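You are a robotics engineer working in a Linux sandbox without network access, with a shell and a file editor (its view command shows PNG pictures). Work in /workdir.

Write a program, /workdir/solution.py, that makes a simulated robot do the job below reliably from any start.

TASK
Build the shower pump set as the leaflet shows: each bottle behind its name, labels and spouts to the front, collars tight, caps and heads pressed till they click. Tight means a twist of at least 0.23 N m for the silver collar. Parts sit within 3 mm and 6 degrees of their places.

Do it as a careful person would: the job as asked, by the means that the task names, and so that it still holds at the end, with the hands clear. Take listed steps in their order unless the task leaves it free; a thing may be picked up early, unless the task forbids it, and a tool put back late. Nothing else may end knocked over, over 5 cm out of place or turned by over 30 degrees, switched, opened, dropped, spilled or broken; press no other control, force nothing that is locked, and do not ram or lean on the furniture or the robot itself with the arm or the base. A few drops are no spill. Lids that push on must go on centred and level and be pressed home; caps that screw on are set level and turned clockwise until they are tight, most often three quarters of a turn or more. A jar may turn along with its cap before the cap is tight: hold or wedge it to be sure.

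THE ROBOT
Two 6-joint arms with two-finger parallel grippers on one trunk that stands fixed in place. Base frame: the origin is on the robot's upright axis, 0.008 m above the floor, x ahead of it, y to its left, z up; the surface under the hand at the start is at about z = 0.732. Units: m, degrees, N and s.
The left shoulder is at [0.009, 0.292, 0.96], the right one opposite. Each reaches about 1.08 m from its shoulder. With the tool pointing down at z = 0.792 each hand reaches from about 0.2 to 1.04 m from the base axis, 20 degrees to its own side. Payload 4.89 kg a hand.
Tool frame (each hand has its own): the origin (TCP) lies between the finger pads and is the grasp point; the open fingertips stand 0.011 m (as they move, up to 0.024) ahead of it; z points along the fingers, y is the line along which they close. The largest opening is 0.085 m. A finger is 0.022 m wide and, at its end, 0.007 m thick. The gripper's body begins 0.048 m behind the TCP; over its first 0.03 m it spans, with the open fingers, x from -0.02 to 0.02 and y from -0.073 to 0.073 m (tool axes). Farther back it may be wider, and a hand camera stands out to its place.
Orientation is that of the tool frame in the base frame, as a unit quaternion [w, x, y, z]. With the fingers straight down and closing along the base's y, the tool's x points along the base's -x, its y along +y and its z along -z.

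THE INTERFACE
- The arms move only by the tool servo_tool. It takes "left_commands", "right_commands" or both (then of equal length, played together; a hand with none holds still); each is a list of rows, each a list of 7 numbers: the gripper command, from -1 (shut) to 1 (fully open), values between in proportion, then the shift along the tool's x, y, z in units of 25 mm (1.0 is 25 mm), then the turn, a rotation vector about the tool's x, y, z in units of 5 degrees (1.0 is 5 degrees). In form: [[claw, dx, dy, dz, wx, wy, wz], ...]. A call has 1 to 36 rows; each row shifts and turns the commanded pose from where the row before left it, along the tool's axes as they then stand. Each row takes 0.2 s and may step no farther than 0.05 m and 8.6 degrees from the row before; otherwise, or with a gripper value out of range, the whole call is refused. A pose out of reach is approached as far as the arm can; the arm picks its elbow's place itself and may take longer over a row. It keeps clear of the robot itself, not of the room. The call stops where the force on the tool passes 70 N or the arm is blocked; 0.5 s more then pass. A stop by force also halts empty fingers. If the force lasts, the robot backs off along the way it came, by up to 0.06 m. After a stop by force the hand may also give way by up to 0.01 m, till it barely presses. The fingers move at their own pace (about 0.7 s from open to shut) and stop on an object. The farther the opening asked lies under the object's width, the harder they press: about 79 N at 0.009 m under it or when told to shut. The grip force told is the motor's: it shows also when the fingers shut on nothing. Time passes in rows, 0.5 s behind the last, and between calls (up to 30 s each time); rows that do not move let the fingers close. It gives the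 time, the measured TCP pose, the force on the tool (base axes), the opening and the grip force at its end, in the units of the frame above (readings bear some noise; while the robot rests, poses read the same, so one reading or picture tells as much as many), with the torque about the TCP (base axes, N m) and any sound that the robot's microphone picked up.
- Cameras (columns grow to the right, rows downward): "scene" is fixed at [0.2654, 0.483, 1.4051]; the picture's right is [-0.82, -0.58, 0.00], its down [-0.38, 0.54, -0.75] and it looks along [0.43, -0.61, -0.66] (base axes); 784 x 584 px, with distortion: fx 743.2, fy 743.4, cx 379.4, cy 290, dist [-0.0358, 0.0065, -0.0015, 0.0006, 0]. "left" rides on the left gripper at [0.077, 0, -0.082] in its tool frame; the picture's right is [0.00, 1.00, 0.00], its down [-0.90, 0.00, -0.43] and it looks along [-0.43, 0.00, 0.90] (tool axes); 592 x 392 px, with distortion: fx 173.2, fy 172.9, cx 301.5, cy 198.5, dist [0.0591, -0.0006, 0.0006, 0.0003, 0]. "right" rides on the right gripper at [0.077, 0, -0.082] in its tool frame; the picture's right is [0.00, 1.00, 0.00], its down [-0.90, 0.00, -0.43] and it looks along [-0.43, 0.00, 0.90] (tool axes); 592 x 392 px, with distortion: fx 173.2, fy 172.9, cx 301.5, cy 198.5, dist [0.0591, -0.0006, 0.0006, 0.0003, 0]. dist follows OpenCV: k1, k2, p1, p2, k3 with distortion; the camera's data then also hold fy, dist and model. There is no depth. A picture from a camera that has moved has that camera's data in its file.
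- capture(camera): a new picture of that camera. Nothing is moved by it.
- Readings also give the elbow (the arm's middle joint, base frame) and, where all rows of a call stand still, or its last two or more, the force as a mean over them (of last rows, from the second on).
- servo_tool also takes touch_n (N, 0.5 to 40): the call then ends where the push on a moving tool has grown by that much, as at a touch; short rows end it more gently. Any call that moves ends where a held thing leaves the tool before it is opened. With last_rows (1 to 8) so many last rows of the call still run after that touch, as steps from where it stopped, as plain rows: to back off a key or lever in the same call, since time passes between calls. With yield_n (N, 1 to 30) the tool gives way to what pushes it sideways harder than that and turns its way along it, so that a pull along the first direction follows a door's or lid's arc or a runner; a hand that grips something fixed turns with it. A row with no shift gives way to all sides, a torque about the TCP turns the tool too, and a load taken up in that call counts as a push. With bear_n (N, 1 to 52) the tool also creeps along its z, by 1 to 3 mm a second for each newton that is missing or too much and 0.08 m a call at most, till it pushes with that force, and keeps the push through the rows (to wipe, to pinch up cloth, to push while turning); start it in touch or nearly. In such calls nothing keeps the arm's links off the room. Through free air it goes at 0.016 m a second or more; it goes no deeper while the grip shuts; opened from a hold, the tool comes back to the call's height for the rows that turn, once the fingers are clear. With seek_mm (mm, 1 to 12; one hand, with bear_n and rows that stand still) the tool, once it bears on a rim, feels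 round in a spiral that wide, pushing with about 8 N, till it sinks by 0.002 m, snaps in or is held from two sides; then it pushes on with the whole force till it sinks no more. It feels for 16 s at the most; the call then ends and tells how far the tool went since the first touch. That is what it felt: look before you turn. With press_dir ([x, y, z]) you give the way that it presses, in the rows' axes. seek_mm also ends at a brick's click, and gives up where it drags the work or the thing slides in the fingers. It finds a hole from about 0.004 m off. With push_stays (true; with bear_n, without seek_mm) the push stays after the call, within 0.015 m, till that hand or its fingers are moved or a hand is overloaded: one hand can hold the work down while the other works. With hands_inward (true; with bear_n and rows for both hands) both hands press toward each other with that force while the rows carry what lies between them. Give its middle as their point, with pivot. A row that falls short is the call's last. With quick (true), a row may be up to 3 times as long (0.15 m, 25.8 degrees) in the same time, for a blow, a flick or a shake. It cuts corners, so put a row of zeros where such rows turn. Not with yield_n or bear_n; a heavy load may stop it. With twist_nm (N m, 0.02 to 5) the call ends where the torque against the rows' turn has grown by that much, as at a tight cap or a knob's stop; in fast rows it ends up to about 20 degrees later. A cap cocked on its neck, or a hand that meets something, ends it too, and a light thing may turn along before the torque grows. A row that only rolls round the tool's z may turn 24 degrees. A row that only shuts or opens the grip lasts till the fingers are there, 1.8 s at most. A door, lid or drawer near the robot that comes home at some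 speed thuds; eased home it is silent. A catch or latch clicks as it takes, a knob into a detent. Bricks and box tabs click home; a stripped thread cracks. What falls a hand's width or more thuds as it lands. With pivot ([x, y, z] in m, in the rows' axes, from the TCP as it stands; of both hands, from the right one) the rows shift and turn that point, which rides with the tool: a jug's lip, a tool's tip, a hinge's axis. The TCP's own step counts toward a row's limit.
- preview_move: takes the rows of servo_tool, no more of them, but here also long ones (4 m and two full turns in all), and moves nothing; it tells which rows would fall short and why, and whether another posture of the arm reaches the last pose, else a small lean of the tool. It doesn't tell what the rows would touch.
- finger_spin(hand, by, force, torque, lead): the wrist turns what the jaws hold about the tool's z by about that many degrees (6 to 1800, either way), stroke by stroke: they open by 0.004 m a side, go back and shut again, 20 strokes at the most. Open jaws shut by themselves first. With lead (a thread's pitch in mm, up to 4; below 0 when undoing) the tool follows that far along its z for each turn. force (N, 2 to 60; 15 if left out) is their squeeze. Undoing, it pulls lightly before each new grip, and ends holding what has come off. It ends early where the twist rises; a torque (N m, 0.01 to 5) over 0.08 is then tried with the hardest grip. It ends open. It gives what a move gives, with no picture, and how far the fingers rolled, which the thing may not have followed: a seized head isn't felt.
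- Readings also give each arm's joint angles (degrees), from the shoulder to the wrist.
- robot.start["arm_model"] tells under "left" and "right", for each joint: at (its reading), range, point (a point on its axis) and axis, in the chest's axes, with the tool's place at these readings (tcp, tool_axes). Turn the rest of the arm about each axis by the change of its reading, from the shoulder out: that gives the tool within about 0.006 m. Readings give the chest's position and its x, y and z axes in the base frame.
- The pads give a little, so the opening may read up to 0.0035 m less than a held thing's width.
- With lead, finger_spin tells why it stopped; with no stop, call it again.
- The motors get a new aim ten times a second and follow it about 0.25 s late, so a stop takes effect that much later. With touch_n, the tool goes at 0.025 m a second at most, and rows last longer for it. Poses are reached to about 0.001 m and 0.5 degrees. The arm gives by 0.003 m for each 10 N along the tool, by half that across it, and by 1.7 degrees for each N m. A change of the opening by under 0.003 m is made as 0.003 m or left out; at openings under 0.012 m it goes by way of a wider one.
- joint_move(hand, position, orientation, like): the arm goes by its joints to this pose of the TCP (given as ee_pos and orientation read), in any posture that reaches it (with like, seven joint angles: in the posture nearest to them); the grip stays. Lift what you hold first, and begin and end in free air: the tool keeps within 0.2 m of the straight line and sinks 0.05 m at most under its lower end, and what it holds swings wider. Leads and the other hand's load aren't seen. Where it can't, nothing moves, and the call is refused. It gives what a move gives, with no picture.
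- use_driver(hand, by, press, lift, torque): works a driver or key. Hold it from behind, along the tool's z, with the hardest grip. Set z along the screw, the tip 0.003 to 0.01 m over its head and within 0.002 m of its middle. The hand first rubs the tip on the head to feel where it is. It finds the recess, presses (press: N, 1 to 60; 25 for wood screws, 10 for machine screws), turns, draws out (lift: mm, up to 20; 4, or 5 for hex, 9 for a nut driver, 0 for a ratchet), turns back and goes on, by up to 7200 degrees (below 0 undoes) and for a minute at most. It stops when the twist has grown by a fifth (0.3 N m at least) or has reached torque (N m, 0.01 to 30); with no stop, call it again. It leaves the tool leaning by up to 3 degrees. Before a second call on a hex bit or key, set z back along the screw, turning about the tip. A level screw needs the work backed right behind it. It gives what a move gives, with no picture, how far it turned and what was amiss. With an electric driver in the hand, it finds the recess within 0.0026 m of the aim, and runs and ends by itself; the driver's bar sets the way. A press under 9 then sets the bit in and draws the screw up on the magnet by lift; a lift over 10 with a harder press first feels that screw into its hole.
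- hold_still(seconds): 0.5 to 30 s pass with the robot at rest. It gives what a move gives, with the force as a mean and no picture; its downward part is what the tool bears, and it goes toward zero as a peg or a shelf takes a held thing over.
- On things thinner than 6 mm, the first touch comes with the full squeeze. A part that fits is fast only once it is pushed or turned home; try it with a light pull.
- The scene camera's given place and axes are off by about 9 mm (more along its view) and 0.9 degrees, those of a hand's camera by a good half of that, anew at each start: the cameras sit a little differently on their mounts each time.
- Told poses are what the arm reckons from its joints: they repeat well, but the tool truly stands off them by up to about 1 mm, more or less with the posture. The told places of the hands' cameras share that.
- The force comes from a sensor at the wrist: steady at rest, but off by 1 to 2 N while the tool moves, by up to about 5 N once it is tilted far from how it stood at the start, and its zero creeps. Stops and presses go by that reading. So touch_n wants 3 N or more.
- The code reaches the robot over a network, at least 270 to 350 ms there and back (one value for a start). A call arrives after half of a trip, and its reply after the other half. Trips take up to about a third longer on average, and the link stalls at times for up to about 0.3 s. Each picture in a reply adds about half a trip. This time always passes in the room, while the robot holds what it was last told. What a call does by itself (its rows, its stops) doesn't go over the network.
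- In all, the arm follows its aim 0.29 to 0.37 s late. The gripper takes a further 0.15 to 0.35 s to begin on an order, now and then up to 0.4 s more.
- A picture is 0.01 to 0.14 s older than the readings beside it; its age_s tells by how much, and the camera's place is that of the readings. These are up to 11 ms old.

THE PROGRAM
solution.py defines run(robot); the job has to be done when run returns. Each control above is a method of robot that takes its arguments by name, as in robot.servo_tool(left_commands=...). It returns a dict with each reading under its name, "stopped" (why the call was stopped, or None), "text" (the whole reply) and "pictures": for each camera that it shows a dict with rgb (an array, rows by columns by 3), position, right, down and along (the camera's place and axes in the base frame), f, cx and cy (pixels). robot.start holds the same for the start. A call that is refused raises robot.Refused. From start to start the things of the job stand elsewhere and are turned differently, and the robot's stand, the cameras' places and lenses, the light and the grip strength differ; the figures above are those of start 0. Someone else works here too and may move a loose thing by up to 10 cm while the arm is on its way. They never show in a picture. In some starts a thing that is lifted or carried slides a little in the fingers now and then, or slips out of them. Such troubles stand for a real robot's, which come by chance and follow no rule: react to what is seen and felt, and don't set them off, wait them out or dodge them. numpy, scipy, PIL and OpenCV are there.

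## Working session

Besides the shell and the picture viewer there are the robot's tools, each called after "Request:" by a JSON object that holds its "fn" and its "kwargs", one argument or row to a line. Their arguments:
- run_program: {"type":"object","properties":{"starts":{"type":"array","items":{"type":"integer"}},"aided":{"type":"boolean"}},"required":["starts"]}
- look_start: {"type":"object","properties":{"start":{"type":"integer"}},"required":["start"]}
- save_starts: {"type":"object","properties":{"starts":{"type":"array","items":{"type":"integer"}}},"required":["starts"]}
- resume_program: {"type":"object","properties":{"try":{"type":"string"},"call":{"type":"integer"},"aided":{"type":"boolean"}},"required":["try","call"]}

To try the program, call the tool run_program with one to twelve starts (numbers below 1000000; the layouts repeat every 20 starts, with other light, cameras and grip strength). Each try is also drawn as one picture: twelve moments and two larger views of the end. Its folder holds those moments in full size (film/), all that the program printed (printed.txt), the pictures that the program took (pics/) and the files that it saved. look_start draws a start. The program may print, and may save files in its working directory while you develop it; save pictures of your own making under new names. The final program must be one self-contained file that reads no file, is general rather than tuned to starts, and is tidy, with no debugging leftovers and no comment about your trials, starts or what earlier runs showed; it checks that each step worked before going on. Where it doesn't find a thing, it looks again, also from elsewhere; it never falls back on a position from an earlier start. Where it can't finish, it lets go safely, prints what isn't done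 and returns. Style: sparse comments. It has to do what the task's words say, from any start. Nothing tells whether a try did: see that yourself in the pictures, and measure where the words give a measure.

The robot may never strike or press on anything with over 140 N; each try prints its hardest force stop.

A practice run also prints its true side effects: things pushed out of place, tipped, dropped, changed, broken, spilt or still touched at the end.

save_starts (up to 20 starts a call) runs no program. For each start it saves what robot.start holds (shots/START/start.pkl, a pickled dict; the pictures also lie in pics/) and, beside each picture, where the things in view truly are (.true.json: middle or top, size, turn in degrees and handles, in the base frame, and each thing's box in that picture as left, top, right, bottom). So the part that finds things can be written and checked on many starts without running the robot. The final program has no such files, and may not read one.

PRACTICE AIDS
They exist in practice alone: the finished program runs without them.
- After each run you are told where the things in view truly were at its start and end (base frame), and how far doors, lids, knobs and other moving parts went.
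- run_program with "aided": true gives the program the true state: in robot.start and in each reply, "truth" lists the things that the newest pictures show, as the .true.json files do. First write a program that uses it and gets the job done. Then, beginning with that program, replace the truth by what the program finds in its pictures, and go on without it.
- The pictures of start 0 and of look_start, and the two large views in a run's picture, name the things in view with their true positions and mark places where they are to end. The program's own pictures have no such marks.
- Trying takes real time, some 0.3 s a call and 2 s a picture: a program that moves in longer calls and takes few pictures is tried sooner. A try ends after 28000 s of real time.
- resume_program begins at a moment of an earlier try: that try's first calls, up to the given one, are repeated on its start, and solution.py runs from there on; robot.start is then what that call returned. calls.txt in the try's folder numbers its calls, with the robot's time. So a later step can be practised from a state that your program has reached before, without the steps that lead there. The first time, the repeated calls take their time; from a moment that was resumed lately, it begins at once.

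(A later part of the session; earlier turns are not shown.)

```bash
cd /workdir && cat dev/dry.py; cat dev/draw.py; ls runs/018_start20; wc -l runs/018_start20/log.txt; sed -n 1,140p runs/018_start20/log.txt | cut -c1-230
```

```text
from load import *
from draw import draw
import traceback
D=pickle.load(open('dev/det.pkl','rb'))
START=pickle.load(open('shots/0/start.pkl','rb')); START.pop('pictures')
try: EDGES=pickle.load(open('dev/edges.pkl','rb'))
except Exception:
    EDGES={}
    for s in STARTS:
        V,M=views(pics(s)[:12],D[s][0]); z=D[s][2]
        a=straight_edge(V,(0.78,1.12,-0.65,0.55),z,np.arange(1,1.21,.05)); b=straight_edge(V,(0.2,0.55,-0.55,0.55),z,[1.6])
        EDGES[s]=[(c[0].p,c[0].R,c[1]) for c in(a,b)]
    pickle.dump(EDGES,open('dev/edges.pkl','wb'))
class Fake:
    class Refused(Exception): pass
    def __init__(s): s.start=dict(START); s.r=dict(START); s.t=0; s.calls=0; s.turned=0; s.roll={}; s.notes=[]
    def servo_tool(s,left_commands=None,right_commands=None,**kw):
        s.calls+=1; s.r.update(stopped=None,text='',heard='snap' if kw.get('bear_n',0)>30 else None)
        for arm,rows in zip(s.job.arms,(left_commands,right_commands)):
            if not rows: continue
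            assert len(rows)<=36; P=arm.pose; h=arm.name
            for r in rows:
                r=np.array(r); a=np.linalg.norm(r[4:])*5
                assert np.linalg.norm(r[1:4])<=2 and (a<=8.6 or a<=24 and not r[1:6].any()),r
                P=P.nudged(np.r_[r[1:4]*.025,np.radians(r[4:]*5)]); hr,_,roll=arm.posture(P)
                if hr<-.035 or abs(roll)>173: s.notes.append(f'!{h} hr {hr:.3f} roll {roll:.0f}')
                if 'twist_nm' in kw:
                    s.turned+=a; P=P.raised(-a/360*.003)
                    if s.turned>1175: s.r['stopped']='torque'; s.turned=0; break
            if 'bear_n' in kw and 'twist_nm' in kw: P=P.raised(-.003)
            s.r[h+'_ft_torque']=[0,0,.4*(kw.get('bear_n')==10 and 'twist_nm' not in kw)]
            s.r[h+'_ee_pos']=P.p; s.r[h+'_orientation']=np.roll(Rotation.from_matrix(P.R).as_quat(),1)
            g=(r[0]+1)/2*.085; w=s.width; s.r[h+'_finger_gap']=max(g,w) if w else g; s.r[h+'_finger_force']=20*(g<w)
        s.t+=len(rows or left_commands)*.2+.9; return dict(s.r)
class J(Job):
    def look(s,arm): return None
    def track(s,*a): return True
    def inspect(s,arm,part,seat): part.pose=s.stand.pose@seat
    def pick(s,arm,thing,grasp):
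        s.robot.width=width(thing); tool=thing.pose@grasp; f,b=hand_points(width(thing)+PLAY)
        c=Clutter(s.things,s.table).crowding(tool.to_world(b)-.002*UP)+Clutter(s.besides(s.group(thing)),s.table).crowding(tool.to_world(f))
        s.robot.notes.append(f'{thing.kind[:3]}{arm.name[0].upper()}{round(180-grasp.tilt) or ""}'+(f'({c:.0f})' if c>3 else '')); return super().pick(arm,thing,grasp)
sol.fit=lambda g,*a:(1,g[0].pose); sol.Arm.look=lambda s:None
def one(s):
    t0=time.time(); R=Fake(); R.width=0; j=R.job=J(R); j.table=D[s][2]; (lp,lR,ls),(ep,eR,_)=EDGES[s]
    j.things=[Thing('leaflet',Pose(lp,lR),ls)]+[Thing(k,Pose(p,Q),c) for k,p,Q,c in D[s][1]]; j.edge=Pose(ep,eR)
    if s==28: j.things[-1].pose.p[:2]=.67,.33
    j.stand=j.things[1]; j.built=[j.stand]; j.scale=j.stand.scale; rack,=j.loose('rack')
    j.things+=[Thing('pump',Pose(rack.to_world(np.array([x,0,RACK_TOP])*MM),rack.pose.R),j.scale) for x in RACK_X]
    for k,b in enumerate(j.loose('bottle')): b.colours['body']=[k]
    a=draw(j.things)
    try: j.work()
    except Exception: traceback.print_exc()
    print(s,' '.join(R.notes),f'| sim {R.t:.0f}s calls {R.calls} cpu {time.time()-t0:.0f}',flush=True)
    return np.minimum(a//4+191,draw(j.things+[Thing('edge',j.edge,3)]))
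if __name__=='__main__':
    import multiprocessing as mp; cv2.setNumThreads(1); S=[int(a) for a in sys.argv[1:]] or STARTS
    mont(mp.Pool(2).map(one,S,1),4,'pics/m.png',.8,labels=S)
from load import *
COL=dict(leaflet=(255,150,150),edge=(0,0,0),stand=(150,150,150),tray=(0,0,0),grate=(90,90,160),bottle=(0,160,0),plate=(200,150,50),cap=(255,0,255),pump=(0,200,200),collar=(0,0,255),head=(255,0,0),rack=(160,80,0))
K=330
def px(p): return np.round(np.c_[(.62-np.atleast_2d(p)[:,1])*K,(1.05-np.atleast_2d(p)[:,0])*K]).astype(np.int32)
def draw(things):
    im=np.full((int(.85*K),int(1.35*K),3),255,np.uint8)
    for s in (1,-1):
        for r in(.85,.92): cv2.circle(im,tuple(map(int,px([.06,.42*s])[0])),int(r*K),(200,220,200) if s>0 else (220,200,200),1)
    for t in things:
        for pc in t.shape.pieces: cv2.polylines(im,[cv2.convexHull(px(t.to_world(pc)))],True,COL[t.kind],1,cv2.LINE_AA)
    return im
if __name__=='__main__':
    D=pickle.load(open('dev/det.pkl','rb'))
    mont([draw([Thing(k,Pose(p,R),sc) for k,p,R,sc in D[s][1]]) for s in STARTS],4,'pics/m.png',labels=STARTS)
calls.txt
dbg.pkl
film
film.png
log.txt
pics
printed.txt
solution.py
935 runs/018_start20/log.txt
 survey @0 0.0
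   #1 t2 l survey n7 g85 -> 519.4 189.7 1020.2 y-0.1 F -0.1 -0.1 0.3 T 0.02 gap 85.3/0  
   #4 t7 l survey n12 g85 -> 519.9 360.1 1020.2 y80.3 F 0.2 -0.6 0.1 T 0.0 gap 85.3/0  
   #7 t10 l survey n7 g85 -> 760.5 359.3 1019.5 y79.8 F -0.8 0.0 0.2 T 0.0 gap 85.3/0  
   #10 t14 l survey n12 g85 -> 779.9 199.5 1020.6 y0.2 F -0.4 0.6 -0.1 T -0.01 gap 85.3/0  
   #13 t19 l survey n12 g85 -> 760.0 20.5 1019.2 y-80.0 F 0.1 0.2 -0.2 T 0.0 gap 85.3/0  
   #16 t22 l survey n7 g85 -> 519.2 21.1 1019.7 y-80.0 F 0.7 -0.1 0.3 T 0.0 gap 85.3/0  
table 0.7322 scale 1.011 
  leaflet 892.0 -166.0 731.0 -79 
  stand 683.9 -175.4 732.2 -96 
  plate 516.7 93.4 732.2 120 
  grate 442.6 -185.9 732.2 110 
  tray 540.7 -151.2 732.2 84 
  rack 717.2 -432.5 732.2 65 
  bottle 758.9 195.3 732.2 3 
  bottle 760.8 100.9 732.2 53 
  bottle 761.9 -8.3 732.2 86 
  head 582.8 -328.3 732.2 -56 
  head 561.4 -392.0 732.2 -89 
  head 597.1 -482.9 732.2 -129 
  collar 644.9 51.5 732.2 0 
  collar 672.2 120.2 732.2 4 
  collar 696.2 16.3 732.2 1 
  cap 504.9 -510.6 732.2 -0 
  cap 693.0 172.5 732.2 3 
  pump 698.5 -473.5 859.1 65 
  pump 717.5 -432.7 859.1 65 
  pump 736.4 -391.6 859.1 65

== install @18 tray 0
 pick @18 left tray 540.7 -151.2 732.2 y84 t0 [0.0 0.0 30.0 y180 t180]
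   #19 t58 r park n18 g85 -> 380.1 -618.9 1080.6 y-0.2 F 0.3 -0.6 0.1 T 0.01 gap 85.3/0  
   #20 t65 l travel n28 g52 -> 539.7 -152.2 902.7 y83.4 F 0.2 -0.2 0.2 T 0.0 gap 52.5/0  
  fit0 @21 track tray 0.66 d 2.3 0.0 0.0 r 0.0 0.0 0.4
   #22 t68 l go n6 g52 -> 541.8 -148.7 788.7 y83.8 F -0.1 0.2 0.5 T 0.02 gap 52.5/0  
   #23 t70 l feel n6 g52 touch_n=5 -> 541.0 -148.8 762.7 y84.2 F -0.3 0.3 1.0 T 0.01 gap 52.5/0  
  fit1 @24 track tray 0.47 d -0.3 -0.2 0.0 r 0.0 0.0 0.6
  fit2 @24 sightings tray 0.48 d 0.6 0.4 0.0 r 0.0 0.0 -0.4
  fit3 @24 sightings tray 0.38 d -0.0 -0.2 0.0 r 0.0 0.0 0.5
  fit4 @24 sightings tray 0.33 d -0.0 0.2 -0.0 r 0.0 0.0 -2.8
   #25 t72 l grip n1 g39 -> 541.0 -148.8 763.1 y84.2 F -0.1 0.1 1.2 T 0.02 gap 42.8/24  
 insert @25 left tray 541.0 -149.2 732.2 y84 t0 [0.0 -36.4 14.2 y180 t0]
   #26 t76 l travel n16 g39 -> 647.6 -171.2 818.7 y83.2 F 0.0 0.1 -0.3 T 0.02 gap 42.8/23  
  fit6 @27 track stand 0.79 d 0.0 0.3 -0.0 r 0.0 0.0 -0.0
  fit7 @27 held_at tray 0.77 d -2.3 -0.1 -0.1 r -0.0 -0.5 -0.6
  fit8 @27 held_at tray 0.77 d -2.3 -0.0 -0.8 r -0.0 -0.3 -0.6
  fit9 @27 sight stand 0.84 d -0.0 0.2 0.1 r -0.4 -0.1 0.1
   #28 t78 l go n2 g39 -> 647.4 -168.9 811.0 y84.4 F -0.3 0.1 0.3 T 0.02 gap 42.8/24  
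   #29 t80 l feel n4 g39 touch_n=5 -> 647.7 -168.1 795.6 y84.4 F 0.1 0.3 0.3 T 0.02 gap 42.8/24  
  fit10 @30 held_at tray 0.84 d -0.2 -0.1 -0.1 r -0.0 -0.3 -0.1
  fit11 @30 held_at tray 0.84 d -0.2 -0.1 -0.3 r -0.0 -0.1 -0.1
  fit12 @30 sight stand 0.76 d -0.3 0.1 0.3 r -0.2 0.0 0.1
   #31 t82 l align n1 g39 -> 646.3 -168.8 793.6 y84.4 F 0.3 0.5 0.4 T 0.02 gap 42.8/24  
   #32 t83 l align n1 g39 -> 646.4 -168.8 791.3 y84.4 F 0.3 0.4 0.4 T 0.01 gap 42.8/24  
   #33 t84 l align n1 g39 -> 647.5 -168.0 789.5 y84.4 F 0.4 0.2 0.1 T 0.02 gap 42.8/23  
   #34 t85 l align n1 g39 -> 647.3 -169.1 788.1 y84.4 F 0.1 0.4 0.0 T 0.01 gap 42.8/24  
   #35 t86 l align n1 g39 -> 646.3 -168.7 785.7 y84.4 F 0.4 0.3 0.5 T 0.02 gap 42.8/24  
   #36 t87 l align n1 g39 -> 647.4 -169.0 784.5 y84.4 F -0.1 0.0 -0.1 T 0.01 gap 42.8/24  
   #37 t89 l feel n5 g39 touch_n=5 -> 647.4 -169.1 777.6 y84.4 F 0.0 0.7 0.5 T 0.02 gap 42.8/24 stopped in row 5 (left hand): the force on the tool changed by as much 
 release @37 left
   #38 t91 l grip n1 g50 -> 646.9 -169.1 777.5 y84.4 F -2.5 0.4 0.1 T 0.03 gap 50.5/0  
   #39 t92 l go n3 g50 -> 647.3 -168.9 809.1 y84.4 F -0.3 0.2 -0.3 T 0.0 gap 50.8/0  
 inspect @39 left tray 647.6 -171.8 746.5 y84 t1 [0.0 -36.4 14.2 y180 t0]
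  fit13 @40 sight stand 0.75 d 0.4 -0.4 -0.0 r -0.4 0.0 -0.1
  fit14 @40 inspect tray 0.89 d 0.2 -0.1 0.5 r 0.0 0.2 -0.2
  OFF tray 0.4 0.2 0.5 -0.0

== install @40 grate 0
 pick @40 left grate 442.6 -185.9 732.2 y110 t0 [0.0 0.0 33.1 y-90 t180]
   #41 t102 l travel n36 g24 -> 457.2 -183.6 902.8 y-142.6 F 0.5 0.5 0.7 T 0.01 gap 23.5/0  
   #42 t104 l travel n5 g24 -> 442.6 -184.7 903.2 y-159.7 F 0.1 0.1 0.1 T 0.01 gap 23.5/0  
  fit15 @43 track grate 0.80 d 1.2 0.3 0.0 r 0.0 0.0 0.0
   #44 t106 l go n5 g24 -> 441.7 -186.0 799.9 y-159.7 F 0.3 0.1 0.5 T 0.01 gap 23.5/0  
   #45 t108 l feel n7 g24 touch_n=5 -> 441.8 -187.1 765.9 y-159.7 F 0.2 0.4 0.7 T 0.03 gap 23.5/0  
  fit16 @46 track grate 0.62 d -0.4 -0.1 0.0 r 0.0 0.0 -0.0
   #47 t111 l grip n1 g9 -> 441.7 -187.0 766.1 y-159.7 F -0.1 0.5 0.5 T 0.02 gap 14.0/38  
 insert @47 left grate 442.1 -186.9 732.2 y110 t0 [-0.0 -36.4 18.2 y0 t0]
   #48 t119 l travel n34 g9 -> 647.5 -171.4 815.3 y-6.5 F 0.1 0.1 -0.1 T 0.01 gap 14.0/39  
  fit17 @49 track stand 0.60 d 0.9 -0.6 -0.0 r 0.0 -0.0 0.0
  fit22 @49 held_at grate 0.63 d 0.7 0.1 -0.2 r -0.0 -0.4 -0.1
  fit23 @49 held_at grate 0.63 d 0.7 0.1 -0.2 r -0.0 -0.5 -0.1
  fit24 @49 sight stand 0.61 d -0.4 -0.1 -0.4 r 0.0 -0.9 -0.0
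  fit25 @49 sight tray 0.52 d 1.5 -0.5 0.0 r -0.1 0.1 0.1
   #50 t122 l go n2 g9 -> 649.0 -173.5 810.7 y-6.5 F -0.2 0.6 -0.1 T 0.03 gap 14.0/39  
  fit26 @51 held_at grate 0.67 d -0.1 0.2 0.1 r 0.0 0.1 0.0
  fit27 @51 held_at grate 0.67 d -0.1 0.2 0.1 r 0.0 0.1 0.0
  fit28 @51 sight stand 0.68 d -0.5 -0.1 -0.0 r 0.1 -0.8 0.0
  fit29 @51 sight tray 0.46 d -0.0 -0.3 -0.0 r -0.0 0.1 0.1
   #52 t124 l align n1 g9 -> 648.9 -173.3 809.3 y-6.5 F 0.4 0.3 0.2 T 0.02 gap 14.0/39  
   #53 t125 l align n1 g9 -> 648.1 -173.3 806.8 y-6.5 F 0.6 0.5 -0.2 T 0.02 gap 14.0/39  
   #54 t126 l align n1 g9 -> 648.8 -173.8 805.1 y-6.5 F 0.1 0.6 0.1 T 0.01 gap 14.0/39  
   #55 t128 l feel n10 g9 touch_n=5 -> 649.5 -174.2 797.2 y-6.5 F 0.2 0.7 2.0 T 0.05 gap 14.0/39 stopped in row 6 (left hand): the force on the tool changed by as much 
   #56 t129 l go n2 g9 -> 648.3 -173.8 810.7 y-6.5 F 0.6 0.6 -0.5 T 0.01 gap 14.0/39  
  fit30 @57 held_at grate 0.67 d 0.2 -0.1 -0.4 r 0.0 -0.2 0.0
  fit31 @57 held_at grate 0.67 d 0.2 -0.1 -0.4 r 0.0 -0.2 0.0
  fit32 @57 sight stand 0.64 d 0.2 -0.0 -0.1 r 0.1 -0.4 0.0
  fit33 @57 sight tray 0.47 d 0.4 -0.8 0.0 r -0.0 0.1 -0.3
   #58 t131 l align n1 g9 -> 649.3 -173.9 809.1 y-6.5 F 0.4 0.2 -0.4 T 0.0 gap 14.0/38  
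   #59 t132 l align n1 g9 -> 649.2 -174.2 807.2 y-6.5 F -0.2 0.6 -0.1 T 0.01 gap 14.0/39  
   #60 t134 l feel n11 g9 touch_n=5 -> 649.0 -174.8 797.6 y-6.5 F -0.6 0.5 1.5 T 0.03 gap 14.0/39 stopped in row 7 (left hand): the force on the tool changed by as much 
   #61 t136 l go n2 g9 -> 649.3 -174.5 810.6 y-6.5 F 0.0 0.5 -0.7 T 0.01 gap 14.0/38  
  fit34 @62 held_at grate 0.66 d -0.3 0.3 0.1 r 0.1 0.1 0.0
  fit35 @62 held_at grate 0.66 d -0.3 0.3 0.2 r 0.1 0.1 0.0
  fit36 @62 sight stand 0.70 d -0.6 0.4 -0.4 r 0.0 -0.8 -0.0
  fit37 @62 sight tray 0.63 d -0.0 -0.0 -0.0 r 0.0 0.0 -0.0
   #63 t139 l feel n13 g9 touch_n=5 -> 649.9 -174.9 797.5 y-6.5 F 0.0 0.9 1.8 T 0.0 gap 14.0/39 stopped in row 9 (left hand): the force on the tool changed by as much 
   #64 t140 l go n2 g9 -> 649.1 -173.2 810.5 y-6.5 F 0.3 0.4 -1.5 T 0.02 gap 14.0/39  
TROUBLE ('grate', 0) the grate does not go into its seat
 set_down @64 left [441.9 -186.3 732.2 y110 t0]
   #65 t148 l travel n33 g9 -> 440.9 -186.2 784.7 y-159.9 F 0.2 0.4 0.1 T 0.03 gap 14.0/39  
  fit38 @66 held_at grate 0.73 d 0.0 -0.3 -0.1 r -0.1 0.3 -0.3
  fit39 @66 held_at grate 0.73 d -0.0 -0.3 -0.1 r -0.1 0.3 -0.3
   #67 t150 l go n2 g9 -> 442.2 -186.6 780.7 y-159.4 F 0.1 0.6 0.1 T 0.02 gap 14.0/39  
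   #68 t151 l feel n2 g9 touch_n=5 -> 441.8 -186.4 774.0 y-159.4 F 0.2 0.8 -0.2 T 0.02 gap 14.0/39  
   #69 t154 l feel n6 g9 touch_n=5 -> 441.9 -185.8 766.1 y-159.4 F 0.5 0.4 -0.1 T 0.03 gap 14.0/39 stopped in row 6 (left hand): the force on the tool changed by as much 
 release @69 left
   #70 t155 l grip n1 g22 -> 441.8 -185.8 766.0 y-159.4 F 0.7 0.6 0.4 T 0.03 gap 22.0/0  
   #71 t157 l go n3 g22 -> 441.4 -185.6 800.2 y-159.4 F 0.2 0.0 0.5 T 0.0 gap 22.0/0  

== install @71 grate 0
 pick @71 left grate 442.0 -185.9 732.2 y110 t0 [0.0 0.0 33.1 y-90 t180]
   #72 t161 l travel n12 g24 -> 442.8 -185.8 901.9 y-160.0 F 0.1 0.1 0.3 T 0.01 gap 24.8/0  
  fit40 @73 track grate 0.78 d 0.1 -0.1 0.0 r -0.0 0.0 0.1
   #74 t163 l go n5 g24 -> 441.7 -186.4 799.7 y-159.4 F 0.4 0.1 1.1 T 0.02 gap 24.8/0  
   #75 t166 l feel n7 g24 touch_n=5 -> 442.3 -186.1 765.5 y-159.4 F 0.4 0.4 0.9 T 0.01 gap 24.8/0  
  fit41 @76 track grate 0.65 d 0.1 -0.0 0.0 r -0.0 -0.0 0.1
   #77 t168 l grip n1 g9 -> 442.2 -186.0 765.5 y-159.4 F 0.1 0.5 1.2 T 0.04 gap 14.0/40  
 insert @77 left grate 441.9 -186.1 732.2 y111 t0 [-0.0 -36.4 18.2 y0 t0]
   #78 t176 l travel n34 g9 -> 647.1 -170.5 814.3 y-6.5 F 0.6 0.3 0.1 T 0.02 gap 14.0/41  
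  fit42 @79 track stand 0.69 d 0.1 -0.3 0.0 r 0.0 -0.0 -0.0
  fit43 @79 held_at grate 0.64 d -0.6 0.2 -0.1 r 0.0 -0.3 0.1
  fit44 @79 held_at grate 0.64 d -0.6 0.2 -0.1 r 0.0 -0.4 0.1
  fit45 @79 sight stand 0.69 d -0.4 -0.1 -0.1 r 0.1 -0.7 0.0
  fit46 @79 sight tray 0.54 d 0.0 -0.2 0.0 r -0.0 0.0 -0.0
   #80 t178 l go n2 g9 -> 649.6 -174.8 809.6 y-6.5 F 0.2 0.4 0.0 T 0.01 gap 14.0/41  
  fit47 @81 held_at grate 0.67 d 0.3 -0.1 0.1 r -0.0 -0.1 -0.0
  fit48 @81 held_at grate 0.67 d 0.3 -0.1 0.1 r -0.0 -0.2 -0.1
  fit49 @81 sight stand 0.67 d -0.3 0.2 -0.3 r 0.0 -0.7 -0.0
  fit50 @81 sight tray 0.55 d 0.0 -0.0 0.0 r 0.0 0.0 0.0
   #82 t180 l align n1 g9 -> 649.7 -174.3 807.9 y-6.5 F -0.3 0.2 -0.6 T 0.0 gap 14.0/41  
```

View /workdir/runs/018_start20/film.png

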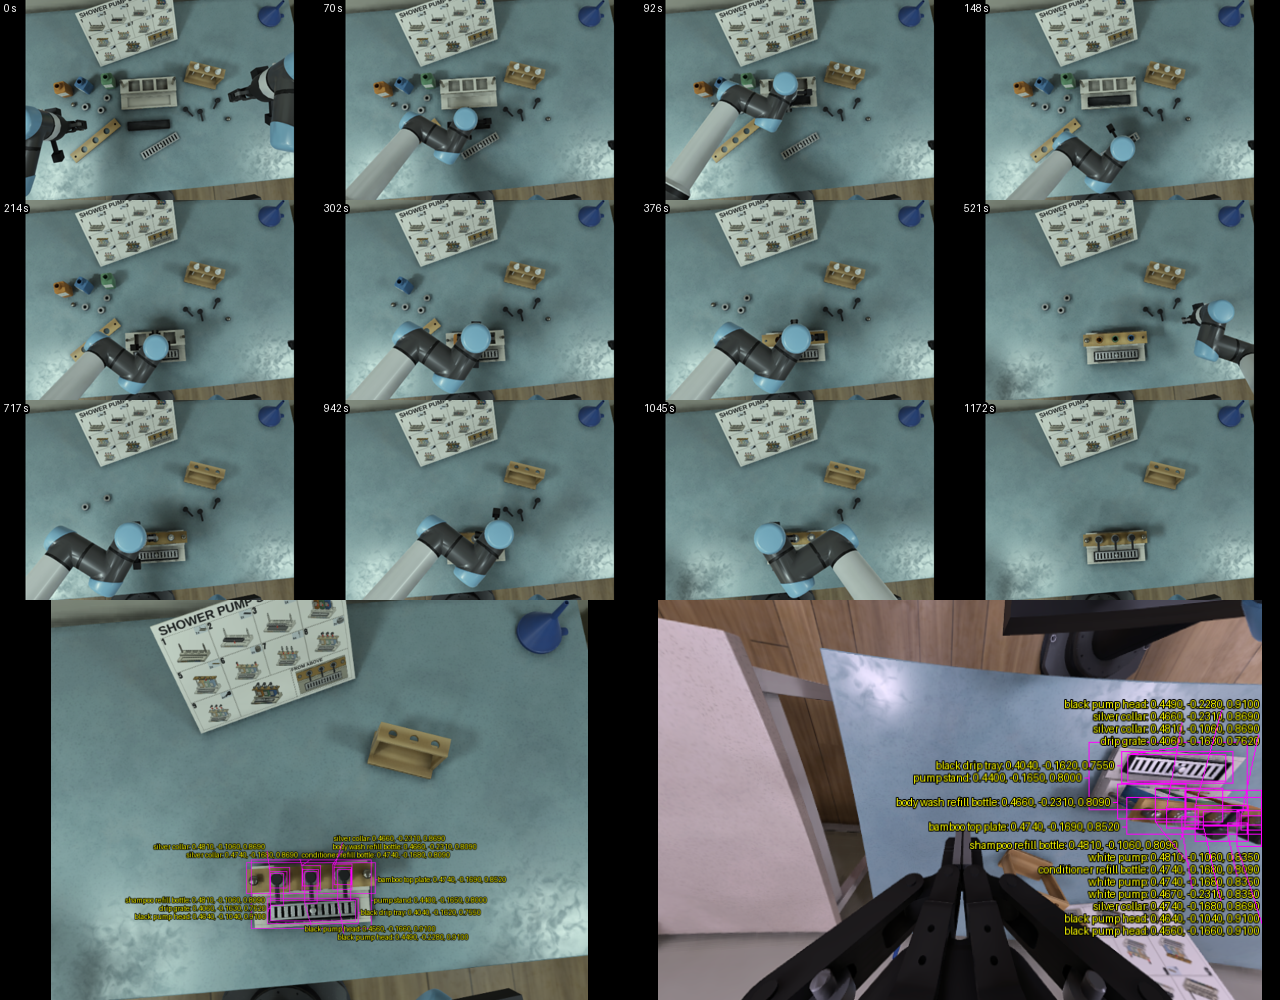

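```bash
cd /workdir; grep -n "== install" runs/018_start20/log.txt; cat dev/t_dims.py
```

```text
30:== install @18 tray 0
68:== install @40 grate 0
120:== install @71 grate 0
156:== install @91 bottle 0
210:== install @125 bottle 1
221:== install @130 bottle 1
232:== install @135 bottle 1
264:== install @152 bottle 2
301:== install @173 plate 0
334:== install @193 cap 0
374:== install @219 cap 1
435:== install @263 cap 1
443:== install @265 cap 1
452:== install @270 cap 1
497:== install @301 pump 0
530:== install @318 pump 1
567:== install @339 pump 2
604:== install @360 collar 0
670:== install @408 collar 1
735:== install @455 collar 2
795:== install @497 head 0
842:== install @525 head 1
886:== install @550 head 2
from load import *
V,M,th=geo0(); K=lambda k:[t for t in th if t.kind==k]
pm=sorted(K('pump'),key=lambda t:t.pose.p[1]); s=th[0].scale
if not K('rack'): th.append(Thing('rack',Pose([*pm[1].pose.p[:2],.732],turn(-115)),s))
if not K('cap'):
  for v,uv in((V[18],(170/.55,(715-648)/.55)),(V[27],((1182-978)/.55,(890-864)/.55))):
    c=v.camera; d=c.R@v.rays(np.array([uv]))[0]; p=c.p+d*(.742-c.p[2])/d[2]; t=Thing('cap',Pose([*p[:2],.732]),s); print(fit([t],V,th,spread(3,3)),t.pose.p); th.append(t)
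D={
'bottle':("Shape([np.r_[block(w,w,z0,sh,corner=c),oblong(w2,w2,nk,c-2)],lathe((r,nk),(r,top))],[circle(ri,top),front_patch(lw,l0,l1,-w-.05)],4)",dict(w=24,z0=.5,sh=96,w2=22,c=6,r=11.7,nk=99,top=123.5,ri=9.4,lw=18,l0=27,l1=80)),
'cap':("Shape([lathe((r,0),(r,a),(r1,b),(r2,c))])",dict(r=9.3,a=15.5,r1=7.8,b=18.5,r2=3.5,c=20.5)),
'head':("Shape([lathe((r,0),(r,h1),(r1,h)),np.r_[block(w,(l-10)/2,a+1,b-1,y=-(l+10)/2),block(w-1,(l-10)/2-.5,a,b,y=-(l+10)/2+.5)]])",dict(r=11,r1=9.5,h1=18.5,h=20,w=3.6,l=46,a=13.5,b=19.6)),
}
def setshape(k):
    e,d=D[k]; sh=eval(e,{**vars(sol),**d})
    for t in K(k): t.shape=sh
for k in D: setshape(k)
def score(k):
    setshape(k); a=b=0
    for t in K(k):
        near=[o for o in th if np.linalg.norm(o.pose.p[:2]-t.pose.p[:2])<.07]
        for v in sorted(V,key=lambda v:np.linalg.norm(v.camera.p-t.pose.p))[:12 if len(K(k))<2 else 6]:
            m=Match(t,v,near); a+=m.weight@(m.trust*np.exp(-.5*(m.peaks/.7)**2)).max(1); b+=m.weight.sum()
    return a/b
for it in range(1,4):
    for t in th: fit([t],V,th,spread(2,2,1*(t.kind=='pump'),0,0,2))
    print(truth_cal(V,M,th,1,(0,0)),th[0].scale)
    for k,(e,d) in D.items():
        for n in d:
            x0=d[n]; c=x0+np.array([-2,-1,-.5,0,.5,1,2] if it==0 else [-1,-.5,-.25,0,.25,.5,1])*(.15 if (k,n)==('grate','p') else 1); sc=[]
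            for x in c: d[n]=x; sc.append(score(k)-.001*abs(x-x0))
            d[n]=round(float(c[np.argmax(sc)]),2)
        print(k,round(score(k),2),d,flush=True)
pickle.dump((M,[(t.kind,t.pose.p,t.pose.R,t.scale) for t in th]),open('dev/fit0.pkl','wb'))
print([(t.pose.p[2]-.732)/t.scale for t in K('pump')])
```

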